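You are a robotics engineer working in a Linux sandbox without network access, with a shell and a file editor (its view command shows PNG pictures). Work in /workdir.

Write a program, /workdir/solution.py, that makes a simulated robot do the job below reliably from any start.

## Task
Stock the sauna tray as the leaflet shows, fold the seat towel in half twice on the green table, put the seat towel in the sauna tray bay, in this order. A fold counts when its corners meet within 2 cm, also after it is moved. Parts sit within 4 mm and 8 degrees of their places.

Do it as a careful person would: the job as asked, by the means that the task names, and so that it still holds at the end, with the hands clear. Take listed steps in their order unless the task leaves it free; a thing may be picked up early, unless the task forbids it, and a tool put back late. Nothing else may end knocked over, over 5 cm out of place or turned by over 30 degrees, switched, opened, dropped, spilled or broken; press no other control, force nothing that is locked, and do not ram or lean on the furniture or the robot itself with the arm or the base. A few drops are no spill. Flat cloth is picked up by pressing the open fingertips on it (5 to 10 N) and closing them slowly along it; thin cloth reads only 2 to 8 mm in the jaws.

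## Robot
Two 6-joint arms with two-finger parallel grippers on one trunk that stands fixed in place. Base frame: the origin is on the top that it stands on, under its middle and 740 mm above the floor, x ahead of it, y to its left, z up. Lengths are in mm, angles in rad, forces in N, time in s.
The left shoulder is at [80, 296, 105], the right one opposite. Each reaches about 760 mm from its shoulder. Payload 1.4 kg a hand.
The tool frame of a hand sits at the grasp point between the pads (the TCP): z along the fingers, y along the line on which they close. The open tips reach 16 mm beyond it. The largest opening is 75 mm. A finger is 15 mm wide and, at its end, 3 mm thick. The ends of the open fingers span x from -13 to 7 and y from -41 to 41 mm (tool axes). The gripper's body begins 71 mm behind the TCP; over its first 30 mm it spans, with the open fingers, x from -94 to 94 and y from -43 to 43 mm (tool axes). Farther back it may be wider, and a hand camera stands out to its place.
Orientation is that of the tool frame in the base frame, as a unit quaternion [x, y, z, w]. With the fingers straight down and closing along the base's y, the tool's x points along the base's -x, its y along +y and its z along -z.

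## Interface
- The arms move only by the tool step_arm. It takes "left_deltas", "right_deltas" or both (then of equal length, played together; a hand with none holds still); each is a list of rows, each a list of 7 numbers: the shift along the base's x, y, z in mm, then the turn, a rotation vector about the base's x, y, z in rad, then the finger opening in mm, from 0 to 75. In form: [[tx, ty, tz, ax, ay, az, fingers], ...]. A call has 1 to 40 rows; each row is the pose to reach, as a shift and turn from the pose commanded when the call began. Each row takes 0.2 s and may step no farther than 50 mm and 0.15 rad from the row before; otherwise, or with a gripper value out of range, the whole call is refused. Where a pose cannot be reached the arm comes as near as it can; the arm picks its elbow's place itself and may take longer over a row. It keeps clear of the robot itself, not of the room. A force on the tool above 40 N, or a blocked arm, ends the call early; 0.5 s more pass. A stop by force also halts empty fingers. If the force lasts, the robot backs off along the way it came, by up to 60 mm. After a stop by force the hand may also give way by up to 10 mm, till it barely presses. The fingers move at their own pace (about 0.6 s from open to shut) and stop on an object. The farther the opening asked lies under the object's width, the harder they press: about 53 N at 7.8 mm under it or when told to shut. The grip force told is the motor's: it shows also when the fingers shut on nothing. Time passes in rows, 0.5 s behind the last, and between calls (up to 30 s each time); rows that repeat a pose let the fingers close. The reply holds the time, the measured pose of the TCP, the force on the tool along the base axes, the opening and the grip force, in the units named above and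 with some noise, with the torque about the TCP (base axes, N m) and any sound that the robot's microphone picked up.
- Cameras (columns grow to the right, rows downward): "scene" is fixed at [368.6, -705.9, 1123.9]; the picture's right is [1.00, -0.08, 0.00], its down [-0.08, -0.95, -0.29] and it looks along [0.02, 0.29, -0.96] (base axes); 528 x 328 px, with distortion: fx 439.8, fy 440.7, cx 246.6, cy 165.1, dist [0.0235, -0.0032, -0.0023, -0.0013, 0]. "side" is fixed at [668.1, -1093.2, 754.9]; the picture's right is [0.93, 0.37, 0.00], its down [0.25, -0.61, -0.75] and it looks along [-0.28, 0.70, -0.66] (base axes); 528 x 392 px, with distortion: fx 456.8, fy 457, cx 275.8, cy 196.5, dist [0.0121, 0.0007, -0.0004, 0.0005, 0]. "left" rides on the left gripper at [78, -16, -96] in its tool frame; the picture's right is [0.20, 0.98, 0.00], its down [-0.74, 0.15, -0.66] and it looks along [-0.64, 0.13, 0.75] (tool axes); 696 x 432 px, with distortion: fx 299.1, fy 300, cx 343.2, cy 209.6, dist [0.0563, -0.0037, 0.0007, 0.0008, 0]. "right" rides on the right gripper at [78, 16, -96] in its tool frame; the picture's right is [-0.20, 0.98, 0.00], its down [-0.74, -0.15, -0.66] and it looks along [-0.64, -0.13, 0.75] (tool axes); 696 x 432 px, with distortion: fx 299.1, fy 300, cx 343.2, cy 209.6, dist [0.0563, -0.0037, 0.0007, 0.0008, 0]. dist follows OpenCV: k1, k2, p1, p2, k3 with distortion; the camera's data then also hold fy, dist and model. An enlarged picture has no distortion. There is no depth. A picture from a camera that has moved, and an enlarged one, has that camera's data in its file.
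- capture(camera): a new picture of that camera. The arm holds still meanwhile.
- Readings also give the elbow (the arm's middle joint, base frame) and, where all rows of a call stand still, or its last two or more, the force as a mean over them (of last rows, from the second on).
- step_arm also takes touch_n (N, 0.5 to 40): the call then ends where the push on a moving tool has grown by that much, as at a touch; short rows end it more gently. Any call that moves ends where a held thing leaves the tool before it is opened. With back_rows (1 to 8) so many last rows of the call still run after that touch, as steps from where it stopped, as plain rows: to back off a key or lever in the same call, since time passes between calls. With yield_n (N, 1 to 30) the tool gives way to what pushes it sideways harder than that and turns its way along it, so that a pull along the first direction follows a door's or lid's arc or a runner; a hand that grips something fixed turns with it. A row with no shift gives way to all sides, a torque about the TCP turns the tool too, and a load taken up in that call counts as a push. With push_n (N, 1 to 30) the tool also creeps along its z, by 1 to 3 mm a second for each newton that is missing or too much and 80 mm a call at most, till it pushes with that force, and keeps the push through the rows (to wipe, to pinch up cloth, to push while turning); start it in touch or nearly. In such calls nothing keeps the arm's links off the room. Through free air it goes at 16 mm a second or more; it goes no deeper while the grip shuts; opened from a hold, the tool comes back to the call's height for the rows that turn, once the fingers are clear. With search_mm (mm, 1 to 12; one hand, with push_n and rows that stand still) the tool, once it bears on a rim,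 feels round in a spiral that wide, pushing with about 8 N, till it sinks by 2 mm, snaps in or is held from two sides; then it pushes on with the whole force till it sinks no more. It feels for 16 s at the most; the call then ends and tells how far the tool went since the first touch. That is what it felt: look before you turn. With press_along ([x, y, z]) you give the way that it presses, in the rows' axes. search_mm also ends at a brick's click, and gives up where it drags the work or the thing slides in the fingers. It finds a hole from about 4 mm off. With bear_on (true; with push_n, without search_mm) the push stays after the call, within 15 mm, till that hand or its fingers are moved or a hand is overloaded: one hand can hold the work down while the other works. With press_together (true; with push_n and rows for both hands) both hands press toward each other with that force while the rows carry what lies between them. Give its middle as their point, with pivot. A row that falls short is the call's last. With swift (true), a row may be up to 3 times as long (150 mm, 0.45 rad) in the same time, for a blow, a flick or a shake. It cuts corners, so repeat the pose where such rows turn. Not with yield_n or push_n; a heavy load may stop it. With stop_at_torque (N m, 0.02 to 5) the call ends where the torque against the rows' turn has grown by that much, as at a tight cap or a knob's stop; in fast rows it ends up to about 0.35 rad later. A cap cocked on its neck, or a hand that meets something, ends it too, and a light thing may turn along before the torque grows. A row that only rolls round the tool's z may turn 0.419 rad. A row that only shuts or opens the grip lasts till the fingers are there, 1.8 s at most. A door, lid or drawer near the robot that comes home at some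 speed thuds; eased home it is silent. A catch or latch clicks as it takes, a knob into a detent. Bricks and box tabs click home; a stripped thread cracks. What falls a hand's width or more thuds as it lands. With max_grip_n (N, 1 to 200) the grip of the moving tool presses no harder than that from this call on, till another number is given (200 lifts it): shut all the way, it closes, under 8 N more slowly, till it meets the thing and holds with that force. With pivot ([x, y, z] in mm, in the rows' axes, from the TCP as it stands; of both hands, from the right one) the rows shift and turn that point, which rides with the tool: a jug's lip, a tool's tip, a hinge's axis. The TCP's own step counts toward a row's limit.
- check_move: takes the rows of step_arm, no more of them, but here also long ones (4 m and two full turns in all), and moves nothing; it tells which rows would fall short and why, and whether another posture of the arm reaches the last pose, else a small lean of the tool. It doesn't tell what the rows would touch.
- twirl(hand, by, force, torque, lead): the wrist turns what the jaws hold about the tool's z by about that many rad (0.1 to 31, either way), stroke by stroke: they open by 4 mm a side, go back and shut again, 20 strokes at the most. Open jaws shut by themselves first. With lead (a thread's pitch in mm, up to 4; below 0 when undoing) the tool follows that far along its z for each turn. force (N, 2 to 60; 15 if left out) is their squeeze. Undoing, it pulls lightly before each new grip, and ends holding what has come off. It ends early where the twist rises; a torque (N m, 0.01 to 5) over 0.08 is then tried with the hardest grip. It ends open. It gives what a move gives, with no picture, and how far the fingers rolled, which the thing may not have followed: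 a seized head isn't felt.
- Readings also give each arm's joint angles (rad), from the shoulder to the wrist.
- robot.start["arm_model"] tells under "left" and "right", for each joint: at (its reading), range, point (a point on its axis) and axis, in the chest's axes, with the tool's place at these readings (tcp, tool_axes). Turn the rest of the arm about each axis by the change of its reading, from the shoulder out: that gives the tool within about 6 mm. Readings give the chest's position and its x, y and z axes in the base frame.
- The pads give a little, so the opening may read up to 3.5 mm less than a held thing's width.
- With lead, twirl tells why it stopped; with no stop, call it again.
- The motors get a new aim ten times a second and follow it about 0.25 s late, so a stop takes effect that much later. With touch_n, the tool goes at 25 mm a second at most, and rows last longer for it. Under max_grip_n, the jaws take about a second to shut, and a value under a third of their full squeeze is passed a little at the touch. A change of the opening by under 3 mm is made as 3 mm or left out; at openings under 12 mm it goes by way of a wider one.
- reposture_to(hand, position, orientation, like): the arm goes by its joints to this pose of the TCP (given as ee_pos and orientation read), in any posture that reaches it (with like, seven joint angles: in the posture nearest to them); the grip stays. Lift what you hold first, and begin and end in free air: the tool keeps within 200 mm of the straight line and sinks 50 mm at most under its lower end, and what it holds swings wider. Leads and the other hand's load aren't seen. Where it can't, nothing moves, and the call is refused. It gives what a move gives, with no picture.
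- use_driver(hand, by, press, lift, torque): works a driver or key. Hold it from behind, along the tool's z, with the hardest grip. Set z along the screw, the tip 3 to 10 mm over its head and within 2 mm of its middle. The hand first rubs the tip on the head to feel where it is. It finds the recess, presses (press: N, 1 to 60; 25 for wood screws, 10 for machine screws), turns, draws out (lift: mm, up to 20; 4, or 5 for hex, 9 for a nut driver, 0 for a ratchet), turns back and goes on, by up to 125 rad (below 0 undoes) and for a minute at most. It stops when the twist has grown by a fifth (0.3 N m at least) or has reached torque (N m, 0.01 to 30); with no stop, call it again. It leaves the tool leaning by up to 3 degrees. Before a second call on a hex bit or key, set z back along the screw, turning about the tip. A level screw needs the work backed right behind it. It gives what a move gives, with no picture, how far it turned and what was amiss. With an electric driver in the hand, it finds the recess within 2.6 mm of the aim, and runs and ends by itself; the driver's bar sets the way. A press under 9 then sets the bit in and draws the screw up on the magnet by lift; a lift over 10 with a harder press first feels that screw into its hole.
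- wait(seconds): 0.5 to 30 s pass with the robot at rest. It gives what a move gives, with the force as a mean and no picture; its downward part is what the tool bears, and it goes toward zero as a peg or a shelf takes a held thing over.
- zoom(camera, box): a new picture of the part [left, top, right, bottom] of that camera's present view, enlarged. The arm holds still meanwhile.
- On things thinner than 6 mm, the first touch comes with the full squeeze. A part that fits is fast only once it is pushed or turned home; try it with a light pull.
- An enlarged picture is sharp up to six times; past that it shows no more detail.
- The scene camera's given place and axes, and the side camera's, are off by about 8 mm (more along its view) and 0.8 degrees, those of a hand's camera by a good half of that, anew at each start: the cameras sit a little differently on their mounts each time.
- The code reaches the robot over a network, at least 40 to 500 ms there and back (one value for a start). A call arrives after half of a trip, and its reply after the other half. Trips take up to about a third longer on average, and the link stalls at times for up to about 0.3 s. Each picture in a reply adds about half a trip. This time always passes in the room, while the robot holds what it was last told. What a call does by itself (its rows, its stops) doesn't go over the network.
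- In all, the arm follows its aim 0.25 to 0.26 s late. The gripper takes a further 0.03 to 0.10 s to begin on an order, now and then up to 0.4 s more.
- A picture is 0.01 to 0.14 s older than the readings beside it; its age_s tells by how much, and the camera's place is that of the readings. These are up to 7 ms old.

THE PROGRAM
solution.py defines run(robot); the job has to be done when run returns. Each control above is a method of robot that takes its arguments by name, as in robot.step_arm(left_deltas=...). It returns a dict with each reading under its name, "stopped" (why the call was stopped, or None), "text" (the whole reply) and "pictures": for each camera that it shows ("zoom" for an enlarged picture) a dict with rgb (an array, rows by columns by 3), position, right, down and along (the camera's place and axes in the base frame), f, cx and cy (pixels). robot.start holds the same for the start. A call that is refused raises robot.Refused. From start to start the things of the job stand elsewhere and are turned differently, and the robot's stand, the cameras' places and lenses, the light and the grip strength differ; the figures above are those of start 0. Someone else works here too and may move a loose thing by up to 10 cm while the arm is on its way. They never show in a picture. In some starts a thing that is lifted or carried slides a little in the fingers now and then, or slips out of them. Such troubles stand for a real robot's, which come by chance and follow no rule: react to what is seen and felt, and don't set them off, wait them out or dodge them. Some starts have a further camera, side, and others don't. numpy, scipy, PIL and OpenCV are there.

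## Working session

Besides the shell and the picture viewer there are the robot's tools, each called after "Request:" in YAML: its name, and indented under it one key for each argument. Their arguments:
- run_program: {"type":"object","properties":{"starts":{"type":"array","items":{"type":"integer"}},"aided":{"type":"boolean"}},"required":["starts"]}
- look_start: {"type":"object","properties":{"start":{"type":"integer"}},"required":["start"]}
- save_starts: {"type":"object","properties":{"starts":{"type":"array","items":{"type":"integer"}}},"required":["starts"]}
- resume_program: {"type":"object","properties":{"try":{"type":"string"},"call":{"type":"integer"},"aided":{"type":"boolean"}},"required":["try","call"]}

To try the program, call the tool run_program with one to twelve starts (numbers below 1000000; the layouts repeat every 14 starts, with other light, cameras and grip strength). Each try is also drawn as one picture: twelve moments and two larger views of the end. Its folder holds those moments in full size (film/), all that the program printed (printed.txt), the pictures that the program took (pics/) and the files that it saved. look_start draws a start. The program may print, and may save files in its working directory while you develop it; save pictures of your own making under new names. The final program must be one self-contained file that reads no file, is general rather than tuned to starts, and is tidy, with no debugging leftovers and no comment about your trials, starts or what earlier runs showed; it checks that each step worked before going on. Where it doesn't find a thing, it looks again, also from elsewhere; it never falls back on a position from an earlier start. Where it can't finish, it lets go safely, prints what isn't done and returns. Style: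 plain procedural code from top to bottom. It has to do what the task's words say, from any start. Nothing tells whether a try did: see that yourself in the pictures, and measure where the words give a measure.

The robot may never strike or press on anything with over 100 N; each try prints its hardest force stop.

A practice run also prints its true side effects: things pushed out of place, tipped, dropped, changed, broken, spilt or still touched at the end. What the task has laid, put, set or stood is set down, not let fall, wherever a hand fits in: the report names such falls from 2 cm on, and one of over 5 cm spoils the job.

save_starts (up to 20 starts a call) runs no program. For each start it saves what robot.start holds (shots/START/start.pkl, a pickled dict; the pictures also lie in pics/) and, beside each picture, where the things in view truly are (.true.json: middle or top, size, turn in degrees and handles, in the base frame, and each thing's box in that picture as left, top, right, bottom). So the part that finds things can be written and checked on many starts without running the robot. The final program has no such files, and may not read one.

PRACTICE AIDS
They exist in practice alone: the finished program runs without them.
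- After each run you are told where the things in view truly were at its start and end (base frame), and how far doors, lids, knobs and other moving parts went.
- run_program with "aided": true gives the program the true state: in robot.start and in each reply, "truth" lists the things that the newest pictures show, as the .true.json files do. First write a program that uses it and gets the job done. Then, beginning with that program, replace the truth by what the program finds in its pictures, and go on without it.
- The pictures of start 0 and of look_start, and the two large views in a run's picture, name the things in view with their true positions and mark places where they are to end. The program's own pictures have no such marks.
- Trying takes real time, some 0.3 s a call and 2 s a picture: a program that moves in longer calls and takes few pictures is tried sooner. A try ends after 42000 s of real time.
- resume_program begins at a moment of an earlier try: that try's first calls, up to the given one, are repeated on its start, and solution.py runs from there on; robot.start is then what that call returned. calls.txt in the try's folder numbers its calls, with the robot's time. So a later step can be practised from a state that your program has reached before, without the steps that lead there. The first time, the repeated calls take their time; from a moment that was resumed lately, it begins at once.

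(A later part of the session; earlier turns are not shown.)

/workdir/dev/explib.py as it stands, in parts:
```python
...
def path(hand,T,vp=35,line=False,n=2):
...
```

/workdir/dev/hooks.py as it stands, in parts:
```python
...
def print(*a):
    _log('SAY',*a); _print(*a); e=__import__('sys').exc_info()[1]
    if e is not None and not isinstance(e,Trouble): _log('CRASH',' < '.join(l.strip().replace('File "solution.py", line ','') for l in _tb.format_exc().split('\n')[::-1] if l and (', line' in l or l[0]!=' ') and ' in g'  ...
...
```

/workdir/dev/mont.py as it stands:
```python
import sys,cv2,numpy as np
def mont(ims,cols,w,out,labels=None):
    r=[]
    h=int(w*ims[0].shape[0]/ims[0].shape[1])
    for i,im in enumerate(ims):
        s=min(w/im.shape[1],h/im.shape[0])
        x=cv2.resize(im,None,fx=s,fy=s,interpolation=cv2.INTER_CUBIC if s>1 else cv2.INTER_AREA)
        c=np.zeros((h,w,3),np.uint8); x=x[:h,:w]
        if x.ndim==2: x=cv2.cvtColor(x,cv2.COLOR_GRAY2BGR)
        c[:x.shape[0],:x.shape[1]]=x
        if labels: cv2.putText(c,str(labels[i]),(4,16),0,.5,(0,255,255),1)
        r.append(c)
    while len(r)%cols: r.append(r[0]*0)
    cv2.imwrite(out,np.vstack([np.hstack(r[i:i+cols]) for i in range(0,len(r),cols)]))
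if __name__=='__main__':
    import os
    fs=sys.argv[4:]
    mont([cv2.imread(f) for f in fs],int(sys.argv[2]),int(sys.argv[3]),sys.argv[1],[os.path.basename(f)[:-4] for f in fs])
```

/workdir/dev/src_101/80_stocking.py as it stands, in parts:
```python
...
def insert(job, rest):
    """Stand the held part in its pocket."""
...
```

View /workdir/runs/103_start334/film.png

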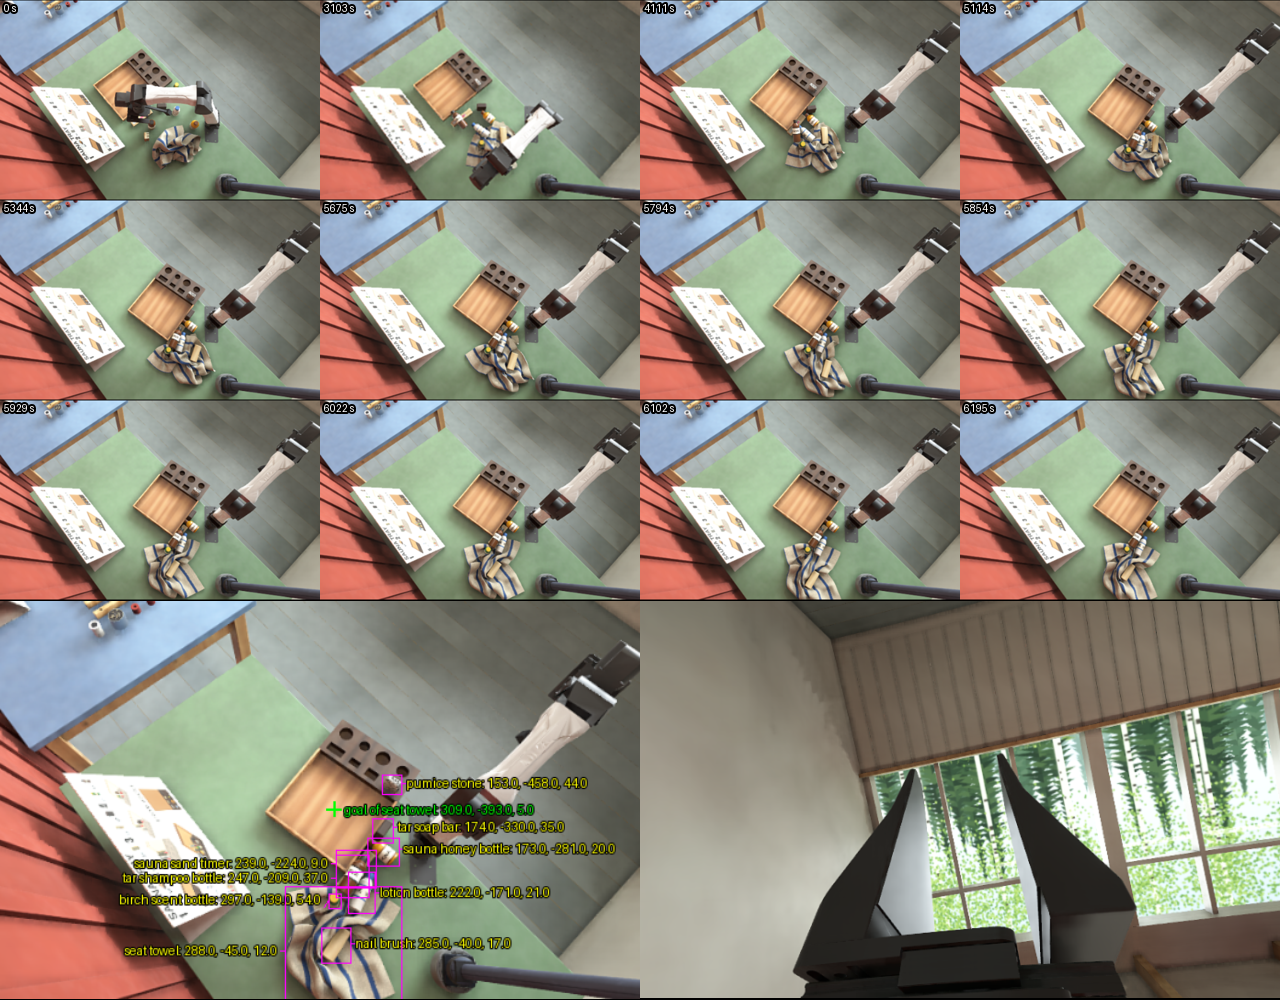

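```bash
cd /workdir && cp solution.py dev/final_103.py && cp -r dev/src dev/src_103; cat dev/src/80_stocking.py; ls runs/103_start334/pics/*.png | xargs -n1 basename | sort -n | head -70 | tr '\n' ' '
```

```text
# ---------------------------------------------------------------- stocking the tray

GRIP_FORCE = 55
POCKET_DEPTH = TRAY_SIZE[2] - TRAY_FLOOR
PRESS = {"push_n": 7, "press_along": [0, 0, -1]}


def share_in_sight(view, thing, pose):
    return in_sight(view, project(view, apply(pose, thing.skin[:, :3]))).mean()


def sight(job, view, name):
    """A loose part's pose in a view, or None if it is not near where it was. In deep shade its outline has to do."""
    part, pose = PARTS[name], job.poses[name]
    view = hide_parts(job, view, pose)
    doubt = resting_doubt(part, pose, 4, 0.1) + doubt_about(pose, view.pose, 1, 0.003)
    outlined, _, share = fit_edges(view, part, pose, pose, doubt, 7)
    by_outline = SimpleNamespace(pose=outlined, share=share, colour=colour_scores(view, part, outlined[None])[0])
    found = max(by_outline, locate(view, part, pose, doubt), key=merit)
    other = found.share < 0.55 and find_near(job, view, name, middle_of(part, pose), 40)
    if other and other.share > 0.55 and merit(other) > max(merit(found) + 0.2, 1.1):
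        return other.pose
    return found.pose if found.share > 0.62 or (merit(found) > 0.7 and found.colour > 0.15) else None


def park(job, hand):
    if abs(joints_now(job, hand) - PARKED[hand]).max() > 0.05:
        travel(job, hand, PARKED[hand])


def face(job, hand, point, near, far):
    """Take a hand's camera to a nearby view of the point, as much from above as can be."""
    outward = (point - arm_foot(hand)) * [1, 1, 0]
    point = point + unit(outward) * max(95 - norm(outward), 0)
    postures = viewpoints(job, hand, point, near, far, point + 40 * grid([-1, 1], [-1, 1], [-1, 1]) if norm(outward) < 220 else None)
    slant = true_links(job, hand, postures)[3][:, 2, 2]
    effort = abs(postures - joints_now(job, hand)).sum(1) + abs(postures[:, 4:] - [np.pi / 2, 0]).sum(1) + 3 * slant
    effort += job.rng.uniform(0, 0.6, len(effort))
    travel(job, hand, postures[effort.argmin()])


def forget(job, name):
    job.hints.append(middle_of(PARTS[name], job.poses.pop(name)))


def check_parts(job, camera):
    """Forget the places of loose parts that should be in the camera's view and are not."""
    view = look(job, camera)
    for name, pose in list(job.poses.items()):
        close = norm(pose[:3, 3] - view.pose[:3, 3]) < 1.8 * view.pose[2, 3]
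        if name not in job.stocked and close and share_in_sight(hide_parts(job, view, pose), PARTS[name], pose) > 0.7:
            found = sight(job, view if camera in SIDE else look(job, camera, around(PARTS[name], pose, 30)), name)
            if found is None:
                forget(job, name)
            elif camera in SIDE:
                job.poses[name] = found


def check_tray(job):
    """Look whether the tray, with what stands in it, has been moved."""
    park(job, "right")
    tray = find_tray(job)
    if norm(around(TRAY, tray, 0) - around(TRAY, job.tray, 0), axis=1).max() > 12:
        job.tray, change = level(tray), level(tray) @ inv(job.tray)
        job.poses.update({name: change @ job.poses[name] for name in job.stocked})


def search(job, name):
    """Check tray and parts with the scene camera, and look for what is missing, also from the hand."""
    check_tray(job)
    check_parts(job, "scene")
    if len(job.poses) < len(PARTS):
        find_parts(job, "scene")
    tour = [(0.9, 480), (-0.9, 450), (1.6, 300), (0.2, 480), (0.7, 300), (-0.7, 300), (-0.4, 500), (0, 280)]
    for count in range(18):
        if len(job.poses) < len(PARTS) and tour:
            if not job.hints or (count > 1 and count % 2):
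                bearing, reach = tour.pop()
                job.hints.append(arm_foot("right") * [1, 1, 0] + reach * turn(2, bearing)[:3, 0])
            face(job, "right", job.hints.pop(), 240, 360)
            find_parts(job, "right", max(1.03 - 0.04 * count, 0.87))
    job.hints = []
    if name not in job.poses:
        check_pocket(job, name)
    if name not in job.poses:
        raise Trouble(f"the {name} is not to be seen")


def look_over(job, name):
    """Check the loose parts from above the named one, and look anew for those that are not in their places."""
    if len(job.poses) < len(PARTS):
        search(job, name)
    for _ in range(3):
        face(job, "right", middle_of(PARTS[name], job.poses[name]), 230, 300)
        known = len(job.poses)
        check_parts(job, "right")
        if len(job.poses) < known:
            find_parts(job, "right")
        if len(job.poses) >= known and name in job.poses:
            return
        search(job, name)


def load_pose(job):
    return tool_now(job, "right") @ job.load.held


def tool_for(job, pose):
    """The tool's pose that gives the held part this pose."""
    return pose @ inv(job.load.held)


def slid(job):
    """How far the held part is thought to have slid in the fingers."""
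    return norm(middle_of(PARTS[job.load.name], job.load.held) - middle_of(PARTS[job.load.name], job.load.taken))


def agreement(view, part, pose, doubt, reach):
    """How well the view's edges and colours bear out that the part is close to this pose."""
    pose, _, share = fit_edges(view, part, pose, pose, doubt, reach)
    return share + colour_scores(view, part, pose[None])[0] + edge_scores(view, outline(view, part, pose), pose[None], 1)[0]


def see_load(job):
    """Note how far the held part has slid down and turned in the fingers, if its ends and colours clearly show that."""
    part, tool, pose = PARTS[job.load.name], tool_now(job, "right"), load_pose(job)
    view = hide_parts(job, look(job, "right"), pose)
    view.scale = view.lens[0, 0] / 130
    x, z, angle = grid(np.r_[0:5, -4:0], np.r_[0:5, -4:0], [0, -0.03, 0.03]).T
    moves, costs = [shift(x, 0, z) @ turn(1, angle)], [0.7 * abs(angle)]
    length, angle = grid(np.arange(7, 57, 1.5), np.arange(-0.35, 0.36, 0.025)).T
    for down in [-tool[2, :3], job.load.down][:1 + (-tool[2, :3] @ job.load.down < 0.95)]:
        moves.append(shift(*np.outer(unit(down * [1, 0, 1]), length)) @ turn(1, angle))
        costs.append(0.17 + 0.005 * length + 0.7 * abs(angle))
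    poses, edges = tool @ np.vstack(moves) @ job.load.held, outline(view, part, pose)
    end = abs(edges[:, 3:] @ job.load.held[1, :3]) > 0.6
    far = project(view, apply(pose, edges[:, :3]))[:, 1] < project(view, middle_of(part, pose)[None])[0, 1]
    scores = 2 * colour_scores(view, part, poses, 2) - np.concatenate(costs)
    for chosen, weight in ((end & far, 1), (end & ~far, 1), (~end, 2)):
        if chosen.any():
            scores += weight * edge_scores(view, edges[chosen], poses, 1.5)
    if scores.argmax() >= len(x):
        job.load.held = inv(tool) @ poses[scores.argmax()]
    job.load.down = -tool[2, :3]


def lower(job, hand, *goals, step=3.5):
    """Go gently through these poses till the hand meets something. Tells whether it did."""
    return play(job, paced({hand: straight(job, hand, *goals)}, step), touch_n=7) is not None


def lift(job, height, step=12):
    follow(job, {"right": straight(job, "right", raised(tool_now(job, "right"), height))}, step)


def stand_off(job, plan, opening):
    """How far back from its grasp, and how wide open, the hand can arrive without coming close to the part."""
    lengths, openings = np.arange(55, 116, 10), np.minimum(opening + np.array([0, 10, 20]), 75)
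    path = joints_for(job, "right", backed_off(plan.pick, lengths))
    rooms = np.array([clearance(job, "right", path, wide, solids_but(job)) for wide in openings])
    rooms = np.minimum(rooms, 3 * np.minimum.accumulate(rooms, 1))
    i, j = np.unravel_index((np.minimum(rooms, 25) - 0.05 * lengths - 0.1 * openings[:, None]).argmax(), rooms.shape)
    return path[j], openings[i]


def take(job, plan):
    """Grasp a part and lift it. A posture in which that fails is barred for the next plans."""
    name, part, opening = plan.name, PARTS[plan.name], min(plan.width + PICK_PLAY, 75)
    job.poses[name] = plan.pick @ inv(plan.grasp)
    job.barred.append(joints_for(job, "right", plan.pick))
    travel(job, "right", *stand_off(job, plan, opening))
    pose = sight(job, look(job, "right"), name)
    if pose is None or norm(around(part, pose, 0) - around(part, job.poses[name], 0), axis=1).max() > 14:
        forget(job, name)
        raise Trouble(f"the {name} is no longer where it was")
    away = norm((tool_now(job, "right") - plan.pick)[:3, 3])
    follow(job, {"right": straight(job, "right", *backed_off(pose @ plan.grasp, [away - 6, 45]))}, 12)
    follow(job, {"right": straight(job, "right", pose @ plan.grasp)}, 10, {"right": opening})
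    settle(job, "right", pose @ plan.grasp, 1.5, 2)
    if norm((tool_now(job, "right") - pose @ plan.grasp)[:3, 3]) > 7:
        let_go(job, opening)
        raise Trouble(f"the hand did not get down to the {name}")
    set_fingers(job, "right", [0] * 3, max_grip_n=GRIP_FORCE)
    tool = tool_now(job, "right")
    held = shift(0, -middle_of(part, inv(tool) @ pose)[1], 0) @ inv(tool) @ pose
    job.load = SimpleNamespace(name=name, width=plan.width, held=held, taken=held, down=-tool[2, :3])
    if not holding(job):
        let_go(job, opening)
        raise Trouble(f"the fingers missed the {name}")
    del job.poses[name], job.barred[-1]
    lift(job, 38)
    see_load(job)


def let_go(job, opening):
    """Open the fingers and draw them back till they are clear, or as far as there is room."""
    job.load = None
    set_fingers(job, "right", [min(opening, 75)] * 2)
    lengths = np.arange(0, 121, 5)
    path = joints_for(job, "right", backed_off(tool_now(job, "right"), lengths))
    room = clearance(job, "right", path, gap(job, "right"), solids_but(job))
    usable = np.cumprod((joint_room(path) > -0.02) & ((lengths <= 55) | (room > 2)))
    gain = np.minimum(room, 18) + np.minimum(lengths, 55) - 0.03 * lengths
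    follow(job, {"right": path[:max(2, np.where(usable, gain, -np.inf).argmax() + 1)]}, 12)


def nudge(job, name):
    """Slide a part that can't be grasped where it is."""
    tool, way = plan_nudge(job, name)
    travel(job, "right", joints_for(job, "right", raised(tool, 35)), 3)
    lower(job, "right", tool, shift(0, 0, -8) @ tool)
    play(job, paced({"right": straight(job, "right", way @ tool_now(job, "right"))}, 5), **PRESS)
    job.poses[name] = way @ job.poses[name]
    lift(job, 35)


def make_room(job, name):
    """For a part that can't be grasped, first let the hand come closer to the towel, which is soft; then slide the part."""
    if job.towel.half[2] > 20:
        job.towel.half -= 8
        job.towel.radius -= 8
    else:
        nudge(job, name)


def carry(job, goal):
    """Bring the held part over a pose, high enough to allow for its sliding down on the way, and look at it there."""
    part = PARTS[job.load.name]
    points = apply(job.load.held, np.vstack([part.skin[::7, :3], part.pieces[0][::19]]))
    height, lean = grid([58, 46, 34, 22, 14], [0, 0.15, 0.3]).T
    tool = tool_for(job, goal)
    outward = shift(*tool[:3, 3]) @ turn(2, heading(tool[:3, 3] - arm_foot("right")))
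    postures = joints_for(job, "right", shift(0, 0, height) @ outward @ turn(1, -lean) @ inv(outward) @ tool)
    room = clearance(job, "right", postures, job.load.width, solids_but(job), np.c_[points, np.full(len(points), 2)])
    best = (np.minimum(room, 16) + 0.2 * height - 10 * lean).argmax()
    points = np.vstack([points, points - tool[2, :3] * np.clip(room[best] - 12, 0, 25)])
    travel(job, "right", postures[best], load=np.c_[points, np.full(len(points), 2)])
    see_load(job)


def land(job, start, depth):
    """Lower the held part from a pose of the tool, by the depth or as far as is in reach, till it meets something."""
    tools = shift(0, 0, np.linspace(0, -depth, 12)) @ start
    lower(job, "right", start, tools[np.cumprod(in_reach(joints_for(job, "right", tools))).sum() - 1], step=4)


def set_down(job, rest):
    """Put the held part on the table."""
    carry(job, rest)
    land(job, tool_for(job, shift(0, 0, 20) @ rest), 35 + slid(job))
    job.poses[job.load.name] = flattened(job, job.load.name, load_pose(job))
    let_go(job, job.load.width + PICK_PLAY)


def see_tray(job):
    """The tray's pose as the hand's camera sees it, past any part that it holds."""
    view = hide_parts(job, look(job, "right"))
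    for piece in PARTS[job.load.name].pieces if job.load else []:
        hide(view, apply(load_pose(job), piece))
    doubt = doubt_about(job.tray, view.pose, 1.5, 0.005) + resting_doubt(TRAY, job.tray, 1.5, 0.008)
    tray, _, share = fit_edges(view, TRAY, job.tray, job.tray, doubt, 7)
    if share < 0.3 and in_sight(view, project(view, apply(tray, TRAY.edges[:, :3]))).sum() > 80:
        raise Trouble("the tray is no longer where it was")
    return tray


def tipped(part, side, stages):
    """Poses of a part over its seat as it leans towards a corner.

    A stage gives the share of the lean, how far the corner is inside the walls, and how far under the rim.
    """
    lean = np.cross([0, 0, 1], side * (0.2 if part.round else np.minimum(4.5 / part.size, 0.17)))
    corner = side * part.size / 2
    poses = [to_pose([*corner - inset * side + [0, 0, POCKET_DEPTH - sunk], *share * lean]) for share, inset, sunk in stages]
    return poses @ shift(*-corner)


def roomiest_sides(job, seated):
    """The corners towards which the held part can lean over its pocket, those with the most room first."""
    part = PARTS[job.load.name]
    sides = rings([(1, 0)], 8) if part.round else grid([-1, 1], [-1, 1], [0])
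    tools = tool_for(job, seated @ [tipped(part, side, [(1, 4, -6), (1, -4, 4)]) for side in sides])
    top = apply(job.load.held, part.pieces[0][part.pieces[0][:, 2] > 40])
    room = clearance(job, "right", joints_for(job, "right", tools), job.load.width, solids_but(job), np.c_[top, 0 * top[:, 0]]).min(1)
    return sides[np.argsort(-room)][:(room > min(room.max() - 1, 6)).sum()]


def tip_in(job, seat, side):
    """Dip the held part into its pocket by a corner, draw it against the walls, right it and lower it.

    Gives how deep it went in, or 0 if it strayed from the pocket.
    """
    part, seated = PARTS[job.load.name], job.tray @ seat
    high, low, dipped = tipped(part, side, [(1, 4.5, -11), (1, 4.5, -5), (1, 4.5, 13)])
    if not lower(job, "right", tool_for(job, seated @ high), step=5):
        seated = see_tray(job) @ seat
        lower(job, "right", *tool_for(job, seated @ [low, dipped]), step=3)
    beyond = POCKET_DEPTH - apply(inv(seated) @ load_pose(job), side[None] * part.size / 2)[0, 2] - 3.5
    felt = beyond * (beyond < 4)
    job.load.held = inv(tool_now(job, "right")) @ shift(0, 0, felt) @ load_pose(job)
    stages = [(1, 1, 3), (1, -3, 3), (1, -6, 3.5), *np.linspace((0.8, -6, 4), (0, -6, 6), 6), (0, -4, 7), (0, -2, 7), (0, -1, 7)]
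    poses = tool_for(job, shift(0, 0, felt - beyond) @ seated @ tipped(part, side, stages))
    play(job, {"right": reachable(job, "right", poses)}, touch_n=22)
    for drop, step in ((7, 2), (32, 3.5), (14, 3.5)):
        lower(job, "right", shift(0, 0, -drop) @ tool_now(job, "right"), step=step)
        *aside, height = (inv(seated) @ load_pose(job))[:3, 3]
        if norm(aside) > 9 or not 4 < height < POCKET_DEPTH - 5:
            break
    return (POCKET_DEPTH - height) * (norm(aside) < 9)


def seat_merits(job, name, tray):
    """How well the hand's camera shows the part standing in its pocket of a tray with this pose, and standing on the rim."""
    part, pose, merits = PARTS[name], tray @ inv(job.tray) @ job.poses[name], []
    view = hide_parts(job, look(job, "right", around(part, pose, 45)), job.poses[name])
    view.floor, view.scale = TRAY_SIZE[2] + 2, view.lens[0, 0] / norm((pose - view.pose)[:3, 3])
    for height in (0, POCKET_DEPTH):
        stance = shift(0, 0, height) @ pose
        merits.append(agreement(view, part, stance, doubt_about(stance, stance, (2.5, 2.5, 1.5), 0.02), 6))
    return merits


def check_pocket(job, name):
    """Look at a part's pocket, from up to three places, and note whether the part stands in it."""
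    job.poses[name], merits = pocket_pose(job, name), []
    for reach in (200, 260, 320):
        face(job, "right", middle_of(PARTS[name], job.poses[name]), reach, reach + 60)
        merits.append(seat_merits(job, name, job.tray))
        if max(merits[-1]) < 1.0:
            merits[-1] = np.maximum(merits[-1], seat_merits(job, name, see_tray(job)))
        seated, perched = np.mean(merits, 0)
        if seated > max(1.0, perched + 0.15) or seated < 0.4:
            break
    job.stocked = [other for other in job.stocked if other != name]
    if seated > max(0.8, perched):
        job.stocked.append(name)
    else:
        del job.poses[name]


def insert(job, rest):
    """Stand the held part in its pocket."""
    name, seat = job.load.name, inv(job.tray) @ rest
    if not slid(job):
        carry(job, shift(0, 0, POCKET_DEPTH) @ rest)
    for attempt in range(4):
        if slid(job) > 6:
            raise Trouble(f"the {name} has slid in the fingers")
        sides = roomiest_sides(job, job.tray @ seat)
        if tip_in(job, seat, sides[attempt % len(sides)]) > POCKET_DEPTH - 8:
            job.poses[name] = pocket_pose(job, name)
            let_go(job, job.load.width + RELEASE_PLAY)
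            return check_pocket(job, name)
        lift(job, max(TRAY_SIZE[2] - load_pose(job)[2, 3], 0) + 14, 8)
    raise Trouble(f"the {name} does not go into its pocket")


def note_slip(job):
    """A bottle that slips may stay caught by its cap; anything else has fallen where the hand is."""
    part = PARTS[job.load.name]
    if part.round and 15 < gap(job, "right") < job.load.width:
        job.load.held = job.load.held @ shift(0, 0, inv(job.load.held)[2, 3] - part.size[2] - 3)
        job.load.width, job.load.taken = gap(job, "right") + 1, job.load.held @ shift(0, 0, 8)
    else:
        job.hints.append(middle_of(part, load_pose(job)) * [1, 1, 0])
        job.load = None
        set_fingers(job, "right", [gap(job, "right") + 8])


def recover(job, name):
    """After trouble, get the hand clear, put down what it holds, and look at everything again."""
    over_pocket = job.load and norm((load_pose(job) - pocket_pose(job, job.load.name))[:2, 3]) < 60
    if job.load and not holding(job):
        note_slip(job)
    for height in (40, 20):
        higher = joints_for(job, "right", raised(tool_now(job, "right"), height))
        if tool_now(job, "right")[2, 3] < 140 and joint_room(higher) > 0:
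            play(job, paced({"right": np.array([joints_now(job, "right"), higher])}, 10))
    if job.load:
        plan = plan_move(job, job.load.name, [part_solid(job.load.name, pocket_pose(job, job.load.name))], job.load.held)
        if not np.isfinite(plan.score):
            raise Trouble(f"there is no place to put down the {job.load.name}")
        set_down(job, plan.rest)
    elif over_pocket:
        check_pocket(job, name)
    search(job, name)


def stock(job, name):
    """Get a part into its pocket, by way of other moves if need be."""
    troubles, troubled = [], False
    for _ in range(40):
        try:
            if troubled:
                recover(job, name)
            if name not in job.stocked:
                look_over(job, name)
            if name not in job.stocked:
                plan, troubled = plan_step(job, name), False
                if not np.isfinite(plan.score):
                    make_room(job, name)
                    raise Trouble(f"the hand has no way to take the {name} where it was")
                take(job, plan)
                (insert if plan.pocket else set_down)(job, plan.rest)
        except SETBACKS as trouble:
            troubles.append(str(trouble))
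            if troubles.count(str(trouble)) > 9:
                raise
            print(f"Trying again: {trouble}.")
            troubled = True
        if name in job.stocked:
            return
    raise Trouble(f"the {name} could not be stocked")
000_left.png 000_right.png 000_scene.png 000_side.png 001_scene.png 002_left.png 003_right.png 005_left.png 007_right.png 012_scene.png 013_zoom.png 014_scene.png 015_scene.png 016_zoom.png 017_zoom.png 018_zoom.png 019_zoom.png 020_zoom.png 021_zoom.png 022_zoom.png 023_zoom.png 024_zoom.png 025_zoom.png 027_zoom.png 028_zoom.png 029_zoom.png 030_zoom.png 032_zoom.png 034_zoom.png 035_zoom.png 037_zoom.png 038_zoom.png 039_zoom.png 041_scene.png 042_zoom.png 044_zoom.png 047_zoom.png 049_zoom.png 052_zoom.png 054_zoom.png 057_zoom.png 059_zoom.png 062_zoom.png 066_zoom.png 068_right.png 072_right.png 078_right.png 082_right.png 088_right.png 089_right.png 090_zoom.png 091_zoom.png 092_zoom.png 093_zoom.png 094_zoom.png 096_zoom.png 097_zoom.png 101_scene.png 102_zoom.png 103_scene.png 104_zoom.png 105_zoom.png 106_zoom.png 107_zoom.png 108_zoom.png 109_zoom.png 110_zoom.png 111_scene.png 112_zoom.png 113_zoom.png 
```

```bash
cd /workdir && ls runs/103_start334 runs/103_start334/film; head -5 runs/103_start334/calls.txt; python - <<'E'
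import re
L=[l.split() for l in open('/workdir/runs/103_start334/calls.txt') if l[0].isdigit()]
out=[];i=0
while i<len(L):
    j=i
    while j<len(L) and L[j][3]==L[i][3]: j+=1
    if L[i][3]=='step_arm' and j-i>14: out.append('%s@%s x%d'%(L[i][0],L[i][1],j-i))
    i=j
print(' | '.join(out))
print(' '.join('%s:%s%s'%(l[0],l[1],l[3][0]) for l in L[55:215]))
E
ls runs/103_start334/pics/*.png | xargs -n1 basename | sort -n | awk -F_ '$1+0>113 && $1+0<700' | sed 's/.png//' | tr '\n' ' '; cat runs/103_start334/pics/088_right.json
```

```text
runs/103_start334:
calls.txt
film
film.png
pics
printed.txt
solution.py

runs/103_start334/film:
00_0s.png
01_3103s.png
02_4111s.png
03_5114s.png
04_5344s.png
05_5675s.png
06_5794s.png
07_5854s.png
08_5929s.png
09_6022s.png
10_6102s.png
11_6195s.png
1 0.1 s capture
2 0.2 s capture
3 0.3 s capture
4 1.1 s step_arm
5 1.1 s capture

56:89.2s 57:89.3c 58:98.6s 59:99.3s 60:99.4c 61:100.6s 62:102.2s 63:103.5s 64:104.9s 65:104.9c 66:111.4s 67:112.8s 68:112.8c 69:116.8s 70:118.0s 71:119.3s 72:122.2s 73:122.2c 74:123.2c 75:123.3z 76:123.4z 77:123.5z 78:123.7z 79:126.0z 80:126.9z 81:127.9z 82:133.5s 83:137.4s 84:137.5c 85:137.7z 86:140.2c 87:140.3z 88:140.5z 89:140.7z 90:141.0z 91:141.2z 92:141.5z 93:141.7z 94:141.9c 95:142.0z 96:142.1z 97:142.2z 98:142.3z 99:142.4z 100:142.5z 101:142.6z 102:142.7z 103:145.3z 104:146.2z 105:147.1z 106:152.7s 107:155.2s 108:155.3c 109:174.1s 110:174.2c 111:175.3s 112:176.9s 113:177.7s 114:178.4s 115:179.8s 116:181.1s 117:181.2c 118:185.1s 119:185.1c 120:189.1s 121:190.7s 122:192.0s 123:195.1s 124:195.1c 125:196.8c 126:197.0z 127:197.1z 128:197.2z 129:197.3z 130:204.0s 131:208.6s 132:209.5s 133:209.6c 134:209.7z 135:212.3c 136:212.4z 137:212.7z 138:212.9z 139:213.1z 140:213.4z 141:213.6z 142:213.8z 143:214.7c 144:214.8z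 145:214.9z 146:215.0z 147:215.1z 148:215.2z 149:215.3z 150:215.4z 151:215.5z 152:218.2z 153:223.1s 154:226.5s 155:226.5c 156:237.6s 157:241.1s 158:241.2c 159:241.3z 160:243.7c 161:243.8z 162:244.1z 163:244.3z 164:244.5z 165:244.8z 166:245.0z 167:245.2z 168:245.4z 169:250.2s 170:253.2s 171:253.2c 172:261.9s 173:264.9s 174:268.3s 175:269.5s 176:271.0s 177:272.2s 178:276.7s 179:279.1s 180:279.1c 181:279.3z 182:281.8c 183:281.9z 184:282.1z 185:282.3z 186:282.6z 187:282.8z 188:283.0z 189:283.3z 190:284.1z 191:284.3c 192:284.4z 193:284.5z 194:284.6z 195:284.8z 196:284.8z 197:284.9z 198:285.0z 199:285.1z 200:287.8z 201:288.7z 202:289.6z 203:295.0s 204:298.0s 205:298.0c 206:307.2s 207:310.0s 208:313.9s 209:315.5s 210:317.1s 211:318.2s 212:322.8s 213:325.0s 214:325.0c 215:325.2z
114_zoom 115_zoom 116_zoom 117_zoom 118_zoom 119_zoom 120_zoom 121_zoom 122_zoom 126_right 129_right 136_right 139_right 145_right 146_right 147_zoom 148_zoom 149_zoom 150_zoom 155_scene 156_zoom 157_scene 158_zoom 159_zoom 160_zoom 161_zoom 162_zoom 163_zoom 164_zoom 165_scene 166_zoom 167_zoom 168_zoom 169_zoom 170_zoom 171_zoom 172_zoom 173_zoom 174_zoom 178_right 182_scene 183_zoom 184_scene 185_zoom 186_zoom 187_zoom 188_zoom 189_zoom 190_zoom 191_zoom 192_zoom 195_right 206_scene 207_zoom 208_scene 209_zoom 210_zoom 211_zoom 212_zoom 213_zoom 214_zoom 215_zoom 216_zoom 217_scene 218_zoom 219_zoom 220_zoom 221_zoom 222_zoom 223_zoom 224_zoom 225_zoom 226_zoom 227_zoom 228_zoom 231_right 242_scene 243_zoom 244_scene 245_zoom 246_zoom 247_zoom 248_zoom 249_zoom 250_zoom 251_zoom 252_zoom 255_right 256_right 257_zoom 258_zoom 259_zoom 260_zoom 261_zoom 262_zoom 263_zoom 267_scene 268_zoom 269_scene 270_zoom 271_zoom 272_zoom 273_zoom 274_zoom 275_zoom 276_zoom 277_scene 278_zoom 279_zoom 280_zoom 281_zoom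 282_zoom 283_zoom 284_zoom 285_zoom 286_zoom 287_zoom 290_right 293_right 299_right 302_right 308_right 311_right 317_right 320_right 325_right 326_right 327_zoom 328_zoom 329_zoom 330_zoom 331_zoom 332_zoom 336_scene 337_zoom 338_scene 339_zoom 340_zoom 341_zoom 342_zoom 343_zoom 344_zoom 345_zoom 346_scene 347_zoom 348_zoom 349_zoom 350_zoom 351_zoom 352_zoom 353_zoom 354_zoom 355_zoom 358_right 360_right 367_right 369_right 374_right 376_right 382_right 384_right 389_right 391_right 397_right 399_right 401_right 408_zoom 410_right 413_right 418_right 421_right 426_right 427_right 428_zoom 429_zoom 430_zoom 431_zoom 432_zoom 433_zoom 435_zoom 438_scene 439_zoom 440_scene 441_zoom 442_zoom 443_zoom 444_zoom 445_zoom 446_zoom 447_scene 448_zoom 449_zoom 450_zoom 451_zoom 452_zoom 453_zoom 454_zoom 455_zoom 456_zoom 457_zoom 458_zoom 461_right 464_right 469_right 471_right 476_right 477_right 478_zoom 479_zoom 480_zoom 481_zoom 482_zoom 483_zoom 484_zoom 487_scene 488_zoom 489_scene 490_zoom 491_zoom 492_zoom 493_zoom 494_zoom 495_zoom 496_scene 497_zoom 498_zoom 499_zoom 500_zoom 501_zoom 502_zoom 503_zoom 504_zoom 505_zoom 506_zoom 507_zoom 509_right 510_zoom 511_zoom 512_zoom 513_zoom 515_right 516_zoom 517_zoom 518_zoom 519_zoom 520_zoom 521_zoom 522_zoom 524_right 525_zoom 526_zoom 527_zoom 528_zoom 529_zoom 530_zoom 531_zoom 532_zoom 534_right 535_zoom 536_zoom 537_zoom 538_zoom 539_zoom 540_zoom 541_zoom 542_zoom 544_right 545_zoom 546_zoom 547_zoom 548_zoom 549_zoom 550_zoom 551_zoom 554_right 556_right 565_scene 566_zoom 567_scene 568_zoom 569_zoom 570_zoom 571_zoom 572_zoom 573_zoom 574_zoom 575_scene 576_zoom 577_zoom 578_zoom 579_zoom 580_zoom 581_zoom 582_zoom 583_zoom 584_zoom 585_zoom 586_zoom 587_zoom 588_zoom 589_zoom 592_right 593_zoom 594_zoom 595_zoom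 596_zoom 597_zoom 598_zoom 599_zoom 600_zoom 601_zoom 602_zoom 604_right 605_zoom 606_zoom 607_zoom 608_zoom 609_zoom 610_zoom 611_zoom 612_zoom 613_zoom 615_right 616_zoom 617_zoom 618_zoom 619_zoom 620_zoom 621_zoom 622_zoom 623_zoom 624_zoom 627_right 628_zoom 629_zoom 630_zoom 631_zoom 632_zoom 633_zoom 634_zoom 635_zoom 637_right 638_zoom 639_zoom 640_zoom 642_right 643_zoom 644_zoom 645_zoom 646_zoom 647_zoom 648_zoom 650_right 651_zoom 652_zoom 653_zoom 654_zoom 655_zoom 657_right 658_zoom 659_zoom 660_zoom 661_zoom 662_zoom 663_zoom 665_right 666_zoom 667_zoom 668_zoom 669_zoom 670_zoom 671_zoom 672_zoom 674_right 675_zoom 676_zoom 677_zoom 678_zoom 679_zoom 680_zoom 681_zoom 683_right 684_zoom 685_zoom 686_zoom 687_zoom 690_right 691_zoom 692_zoom 693_zoom 694_zoom 695_zoom 697_right 698_zoom 699_zoom {"position": [43.0, -202.2, 241.1], "right": [-0.8553, 0.5178, -0.0187], "down": [0.3835, 0.6567, 0.6493], "along": [0.3486, 0.5481, -0.7603], "f": 299.1, "cx": 343.2, "cy": 209.6, "fy": 300.0, "dist": [0.0563, -0.0037, 0.0007, 0.0008, 0], "model": "radial", "age_s": 0.085}
```

```bash
cd /workdir && cat dev/src/50_planning.py; sed -n 1,60p dev/src/40_arms.py
```

```text
# ---------------------------------------------------------------- keeping clear

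# The robot lets its arms come no closer to each other than this.
ARM_GAP = 17


def solid(pose, size, radius=0.0):
    """A box with rounded upright edges that stands on the pose."""
    return SimpleNamespace(inverse=inv(pose @ shift(0, 0, size[2] / 2)).astype(np.float32),
                           half=np.float32(size) / 2, radius=np.float32(radius))


def part_solid(name, pose):
    part = PARTS[name]
    return solid(pose, part.size, part.size[0] / 2 if part.round else 2)


def pocket_pose(job, name):
    return job.tray @ shift(*PARTS[name].pocket, TRAY_FLOOR)


def tray_solids(job):
    """The block with the pockets and the three walls of the bay."""
    width, depth, top = TRAY_SIZE
    wall, block = (width - BAY_SIZE[0]) / 2, depth / 2 + BAY_MIDDLE[1] - BAY_SIZE[1] / 2
    boxes = [(0, (block - depth) / 2, width, block), (0, (depth - wall) / 2, width, wall),
             ((width - wall) / 2, 0, wall, depth), ((wall - width) / 2, 0, wall, depth)]
    return [solid(job.tray @ shift(x, y, 0), (*size, top)) for x, y, *size in boxes]


def ground(job, points):
    """The height of table, bay or pocket block under the points."""
    flat = (points[..., :2] - job.tray[:2, 3]) @ job.tray[:2, :2]
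    in_bay = (abs(flat - BAY_MIDDLE) < np.array(BAY_SIZE) / 2).all(-1)
    return np.where(in_bay, TRAY_FLOOR, TRAY_SIZE[2] * (abs(flat) < np.array(TRAY_SIZE[:2]) / 2).all(-1))


def solids_but(job, *names):
    """The room, the tray, the towel and the parts, without the named ones. A lost part may be in its pocket."""
    lying = [name for name in PARTS if not job.load or name != job.load.name]
    things = {name: part_solid(name, job.poses.get(name, pocket_pose(job, name))) for name in lying}
    things.update(job.fixtures, towel=job.towel)
    return [thing for name, thing in things.items() if thing and name not in names] + tray_solids(job)


def distance(balls, solids):
    """How far each set of spheres stays from the solids."""
    centres = balls[..., :3].reshape(-1, 3).astype(np.float32)
    nearest = np.full(len(centres), 200, np.float32)
    for thing in solids:
        x, y, z = abs(thing.inverse[:3, :3] @ centres.T + thing.inverse[:3, 3:]) - thing.half[:, None]
        x, y = x + thing.radius, y + thing.radius
        flat = np.sqrt(np.maximum(x, 0) ** 2 + np.maximum(y, 0) ** 2) + np.minimum(np.maximum(x, y), 0) - thing.radius
        outside = np.sqrt(np.maximum(flat, 0) ** 2 + np.maximum(z, 0) ** 2)
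        nearest = np.minimum(nearest, outside + np.minimum(np.maximum(flat, z), 0))
    return (nearest.reshape(balls.shape[:-1]) - balls[..., 3]).min(-1)


def apart(balls, others):
    """How far each set of spheres stays from another."""
    balls, others = np.float32(balls), np.float32(others)
    a, b = balls[..., :3], others[..., :3]
    squares = (a ** 2).sum(-1)[..., None] + (b ** 2).sum(-1)[..., None, :] - 2 * a @ np.swapaxes(b, -1, -2)
    return (np.sqrt(np.maximum(squares, 0)) - balls[..., 3:] - others[..., None, :, 3]).min((-1, -2))


def own_clearance(job, hand, q, opening, solids, load=None):
    """How far the arm and its load (spheres in the tool's frame) stay from solids and itself; and all its spheres."""
    upper, fore, wrist, tool = true_links(job, hand, np.nan_to_num(q))
    fingers = moved(tool, np.vstack(hand_spheres(hand, opening) + ([] if load is None else [load])))
    base = moved(upper, LINK_SPHERES[0])
    arm = np.concatenate([fingers, moved(fore, LINK_SPHERES[1]), moved(wrist, LINK_SPHERES[2])], -2)
    return np.min([distance(arm, solids), 2 * distance(base[..., 1:, :], solids),
                   apart(fingers, base[..., LINK_SPHERES[0][:, 2] < 180, :]) - 2,
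                   apart(fingers, moved(shift(*arm_foot(hand)), FOOT_SPHERES)) + 3,
                   400 * joint_room(q)], 0), np.concatenate([arm, base], -2)


def clearance(job, hand, q, opening, solids, load=None):
    """How far the arm and its load stay from everything, in each posture."""
    other, rooms = np.vstack(body_now(job, OTHER[hand])[4:]), []
    for block in np.array_split(q.reshape(-1, 6), q.size // 1200 + 1):
        room, whole = own_clearance(job, hand, block, opening, solids, load)
        floor = np.minimum(ground(job, whole[:, 0]), TRAY_FLOOR)
        bulk = whole[:, (whole[:1, :, 3] > 12).any(0) | (np.arange(whole.shape[1]) % 7 == 0)]
        rooms.append(np.min([room, (whole[..., 2] - whole[..., 3]).min(-1) + 6 - floor, apart(bulk, other) - ARM_GAP], 0))
    return np.concatenate(rooms).reshape(q.shape[:-1])


def stations(path):
    """Postures along a joint path, closer together near its ends, and about how far the tool has gone at each."""
    along = 350 * np.r_[0, np.cumsum(norm(np.diff(path, axis=0) * [1, 1, 1, 0.7, 0.7, 0.4], axis=1))] + np.linspace(0, 1, len(path))
    near = np.minimum([0, 4, 10, 19, 32], along[-1] * np.arange(5) / 26)
    at = np.r_[near, np.linspace(near[-1], along[-1] - near[-1], 22)[1:-1], along[-1] - near[::-1]]
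    return np.c_[np.stack([np.interp(at, along, joint) for joint in path.T], 1), at]


def route(job, hand, start, goal, opening, solids, load=None):
    """A joint path that bends round whatever stands between two postures."""
    share = np.linspace(0, 1, 41)
    line = start + np.sin(share[:, None] * np.pi / 2) ** 2 * (goal - start)
    bends = np.sin(np.pi * np.outer(share, [1, 2, 3]))
    ends = clearance(job, hand, line[[0, -1]], opening, solids, load)
    if ends[1] < -3:
        raise Trouble(f"no room for the {hand} arm at its goal")
    rng, best = np.random.default_rng(0), np.zeros((3, 6))
    for attempt, spread in enumerate([0, 0.06, 0.12, 0.08, 0.04, 0.03] + [0.3, 0.15, 0.08, 0.04] * 5):
        weights = best * rng.uniform(0.7, 1, (50 if spread else 1, 1, 1))
        weights += spread * rng.normal(size=weights.shape) * [[1], [0.5], [0.3]]
        weights[0] = best
        paths = np.array([stations(path) for path in line + bends @ weights])
        paths, gone = paths[..., :6], paths[..., 6]
        wanted = np.minimum(np.minimum(ends[0] + 0.25 * gone, ends[1] + 0.25 * (gone[:, -1:] - gone)), 28)
        room = clearance(job, hand, paths, opening, solids, load)
        lack = np.maximum(wanted - room, 0) + 3 * np.maximum(np.minimum(wanted, 8) - room, 0)
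        tool = true_links(job, hand, paths)[3][..., :3, 3]
        risk = np.maximum(tool[..., 2] - 320, 0) / 10 + (0 if load is None else np.maximum(40 - on_table(job, tool), 0) / 5)
        i = ((lack ** 2 + risk ** 2).sum(1) + 300 * (weights ** 2).sum((1, 2))).argmin()
        best, enough = weights[i], 25 if attempt == 0 else 6 if attempt == 25 else 16
        if (attempt == 0 or attempt % 4 == 1 < attempt) and (room[i] > np.minimum(wanted[i] - 4, enough)).all():
            if clearance(job, hand, paced({hand: paths[i]}, 8)[hand], opening, solids, load).min() > min(*ends, 8) - 2.5:
                return paths[i]
    raise Trouble(f"no free way for the {hand} arm")


def travel(job, hand, goal, opening=None, load=None):
    """Take the arm to a posture; an opening is made on the way."""
    wide = max(gap(job, hand), opening or 0)
    path = route(job, hand, joints_now(job, hand), goal, wide, solids_but(job), load)
    follow(job, {hand: path}, 33, None if opening is None else {hand: opening})


def outlook(cameras, points):
    """How well hand cameras see the points: all of them past the shut fingers, and from steeply above."""
    x, y, z = np.moveaxis(apply(inv(cameras), points), -1, 0)
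    free = np.minimum.reduce([1.05 * z - abs(x), y + 0.66 * z, np.maximum(abs(x) - 0.12 * z, 0) - 0.1 * z - y])
    seen = np.minimum(free / 60, 0.3)
    return seen.mean(1) + seen.min(1) + unit(cameras[:, None, :3, 3] - points)[..., 2].mean(1)


def viewpoints(job, hand, point, near, far, spread=None):
    """Postures in which the hand is well clear and its camera sees a point past the fingers.

    With points that are spread round it, only those that overlook them well are given, the best first.
    """
    low, high, count = [-0.7, -0.6, -1.1, near, -0.3, -0.5], [0.7, 1.0, 1.1, far, 0.3, -0.2], 2500
    if spread is not None:
        low, high, count = [-0.7, -0.6, -1.9, near, -0.65, -0.45], [0.7, 1.2, 1.9, far, 0.65, -0.1], 20000
    yaw, tilt, roll, reach, column, row = np.random.default_rng(1).uniform(low, high, (count, 6)).T
    tools = tool_at(np.zeros((count, 3)), heading(point - arm_foot(hand)) + yaw, tilt, roll)
    sight_line = reach[:, None] * unit(np.c_[column, row, np.ones(count)])
    tools[:, :3, 3] = point - apply(tools @ mount(job, hand), sight_line[:, None])[:, 0]
    q = joints_for(job, hand, tools)
    usable = (joint_room(q) > 0.1) & (q[:, 1] > -0.6) & (tools[:, 2, 3] > 140)
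    q = q[usable]
    if spread is not None:
        q = q[np.argsort(-outlook(tools[usable] @ mount(job, hand), spread))[:600]]
    room = clearance(job, hand, q, 75, solids_but(job))
    q = q[room > np.clip(room.max(initial=0) - 8, 10, 35)]
    if not len(q):
        raise Trouble(f"the {hand} camera can't get a view")
    return q


def nearest(postures, q):
    return postures[abs(postures - q).max(1).argmin()]


# ---------------------------------------------------------------- the real arms and their cameras

class Trouble(Exception):
    """A step did not work."""


# A step also fails when a picture or a plan leaves nothing to reckon with.
SETBACKS = (Trouble, ValueError, LookupError, cv2.error)

# An arm's errors: offsets of its six joints, a shift of its foot, and a shift and turn of its camera about the fingers.
ERROR_SPREAD = np.repeat([0.012, 0.04, 4, 0.6, 0.005], 3)
MID_POSTURE = np.array([-0.2, 0.07, 1.73, 1.34, 1.57, -0.2])


def foot_shift(hand, errors):
    """The foot's shift, reckoned so that the joints' offsets leave the tool in place in the middle of its reach."""
    drift = links(hand, MID_POSTURE + errors[:6])[3] - links(hand, MID_POSTURE)[3]
    return shift(*errors[6:9] - drift[:3, 3])


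def true_links(job, hand, q):
    errors = job.arms[hand].errors
    return foot_shift(hand, errors) @ np.array(links(hand, q + errors[:6]))


def joints_for(job, hand, T):
    """The joint readings at which the tool truly has this pose."""
    errors = job.arms[hand].errors
    return inverse_kinematics(hand, inv(foot_shift(hand, errors)) @ T) - errors[:6]


def joints_now(job, hand):
    return np.delete(job.reading[hand + "_joint angles"], 2)


def tool_now(job, hand):
    return true_links(job, hand, joints_now(job, hand))[3]


def mount(job, hand):
    return to_pose(job.arms[hand].errors[9:]) @ job.arms[hand].mount


def gap(job, hand):
    return job.reading[hand + "_finger_gap"]


def holding(job):
    """Whether the right hand's opening still fits the part that it took."""
    return job.load is not None and job.load.width - 6 < gap(job, "right") < job.load.width + 3


def body_now(job, hand):
    """The convex pieces of an arm as it stands."""
    *arm, tool = true_links(job, hand, joints_now(job, hand))
    pieces = [moved(T, balls) for T, balls in zip(arm, LINK_SPHERES)] + [moved(shift(*arm_foot(hand)), FOOT_SPHERES)]
    return [moved(tool, balls) for balls in hand_spheres(hand, gap(job, hand))] + pieces
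```

```bash
cd /workdir && python - <<'E'
import cv2,sys,glob,os
sys.path.insert(0,'dev')
from mont import mont
fs=sorted(glob.glob('runs/103_start334/pics/*_scene.png'),key=lambda f:int(os.path.basename(f).split('_')[0]))
ns=[12,101,155,182,206,242,267,336,438,487,565]
more=[int(os.path.basename(f).split('_')[0]) for f in fs if int(os.path.basename(f).split('_')[0])>600][:1]
ns+=more
mont([cv2.imread('runs/103_start334/pics/%03d_scene.png'%n)[90:290,150:400] for n in ns],4,400,'tmp/m.png',ns)
E
```

```text
(no output)
```

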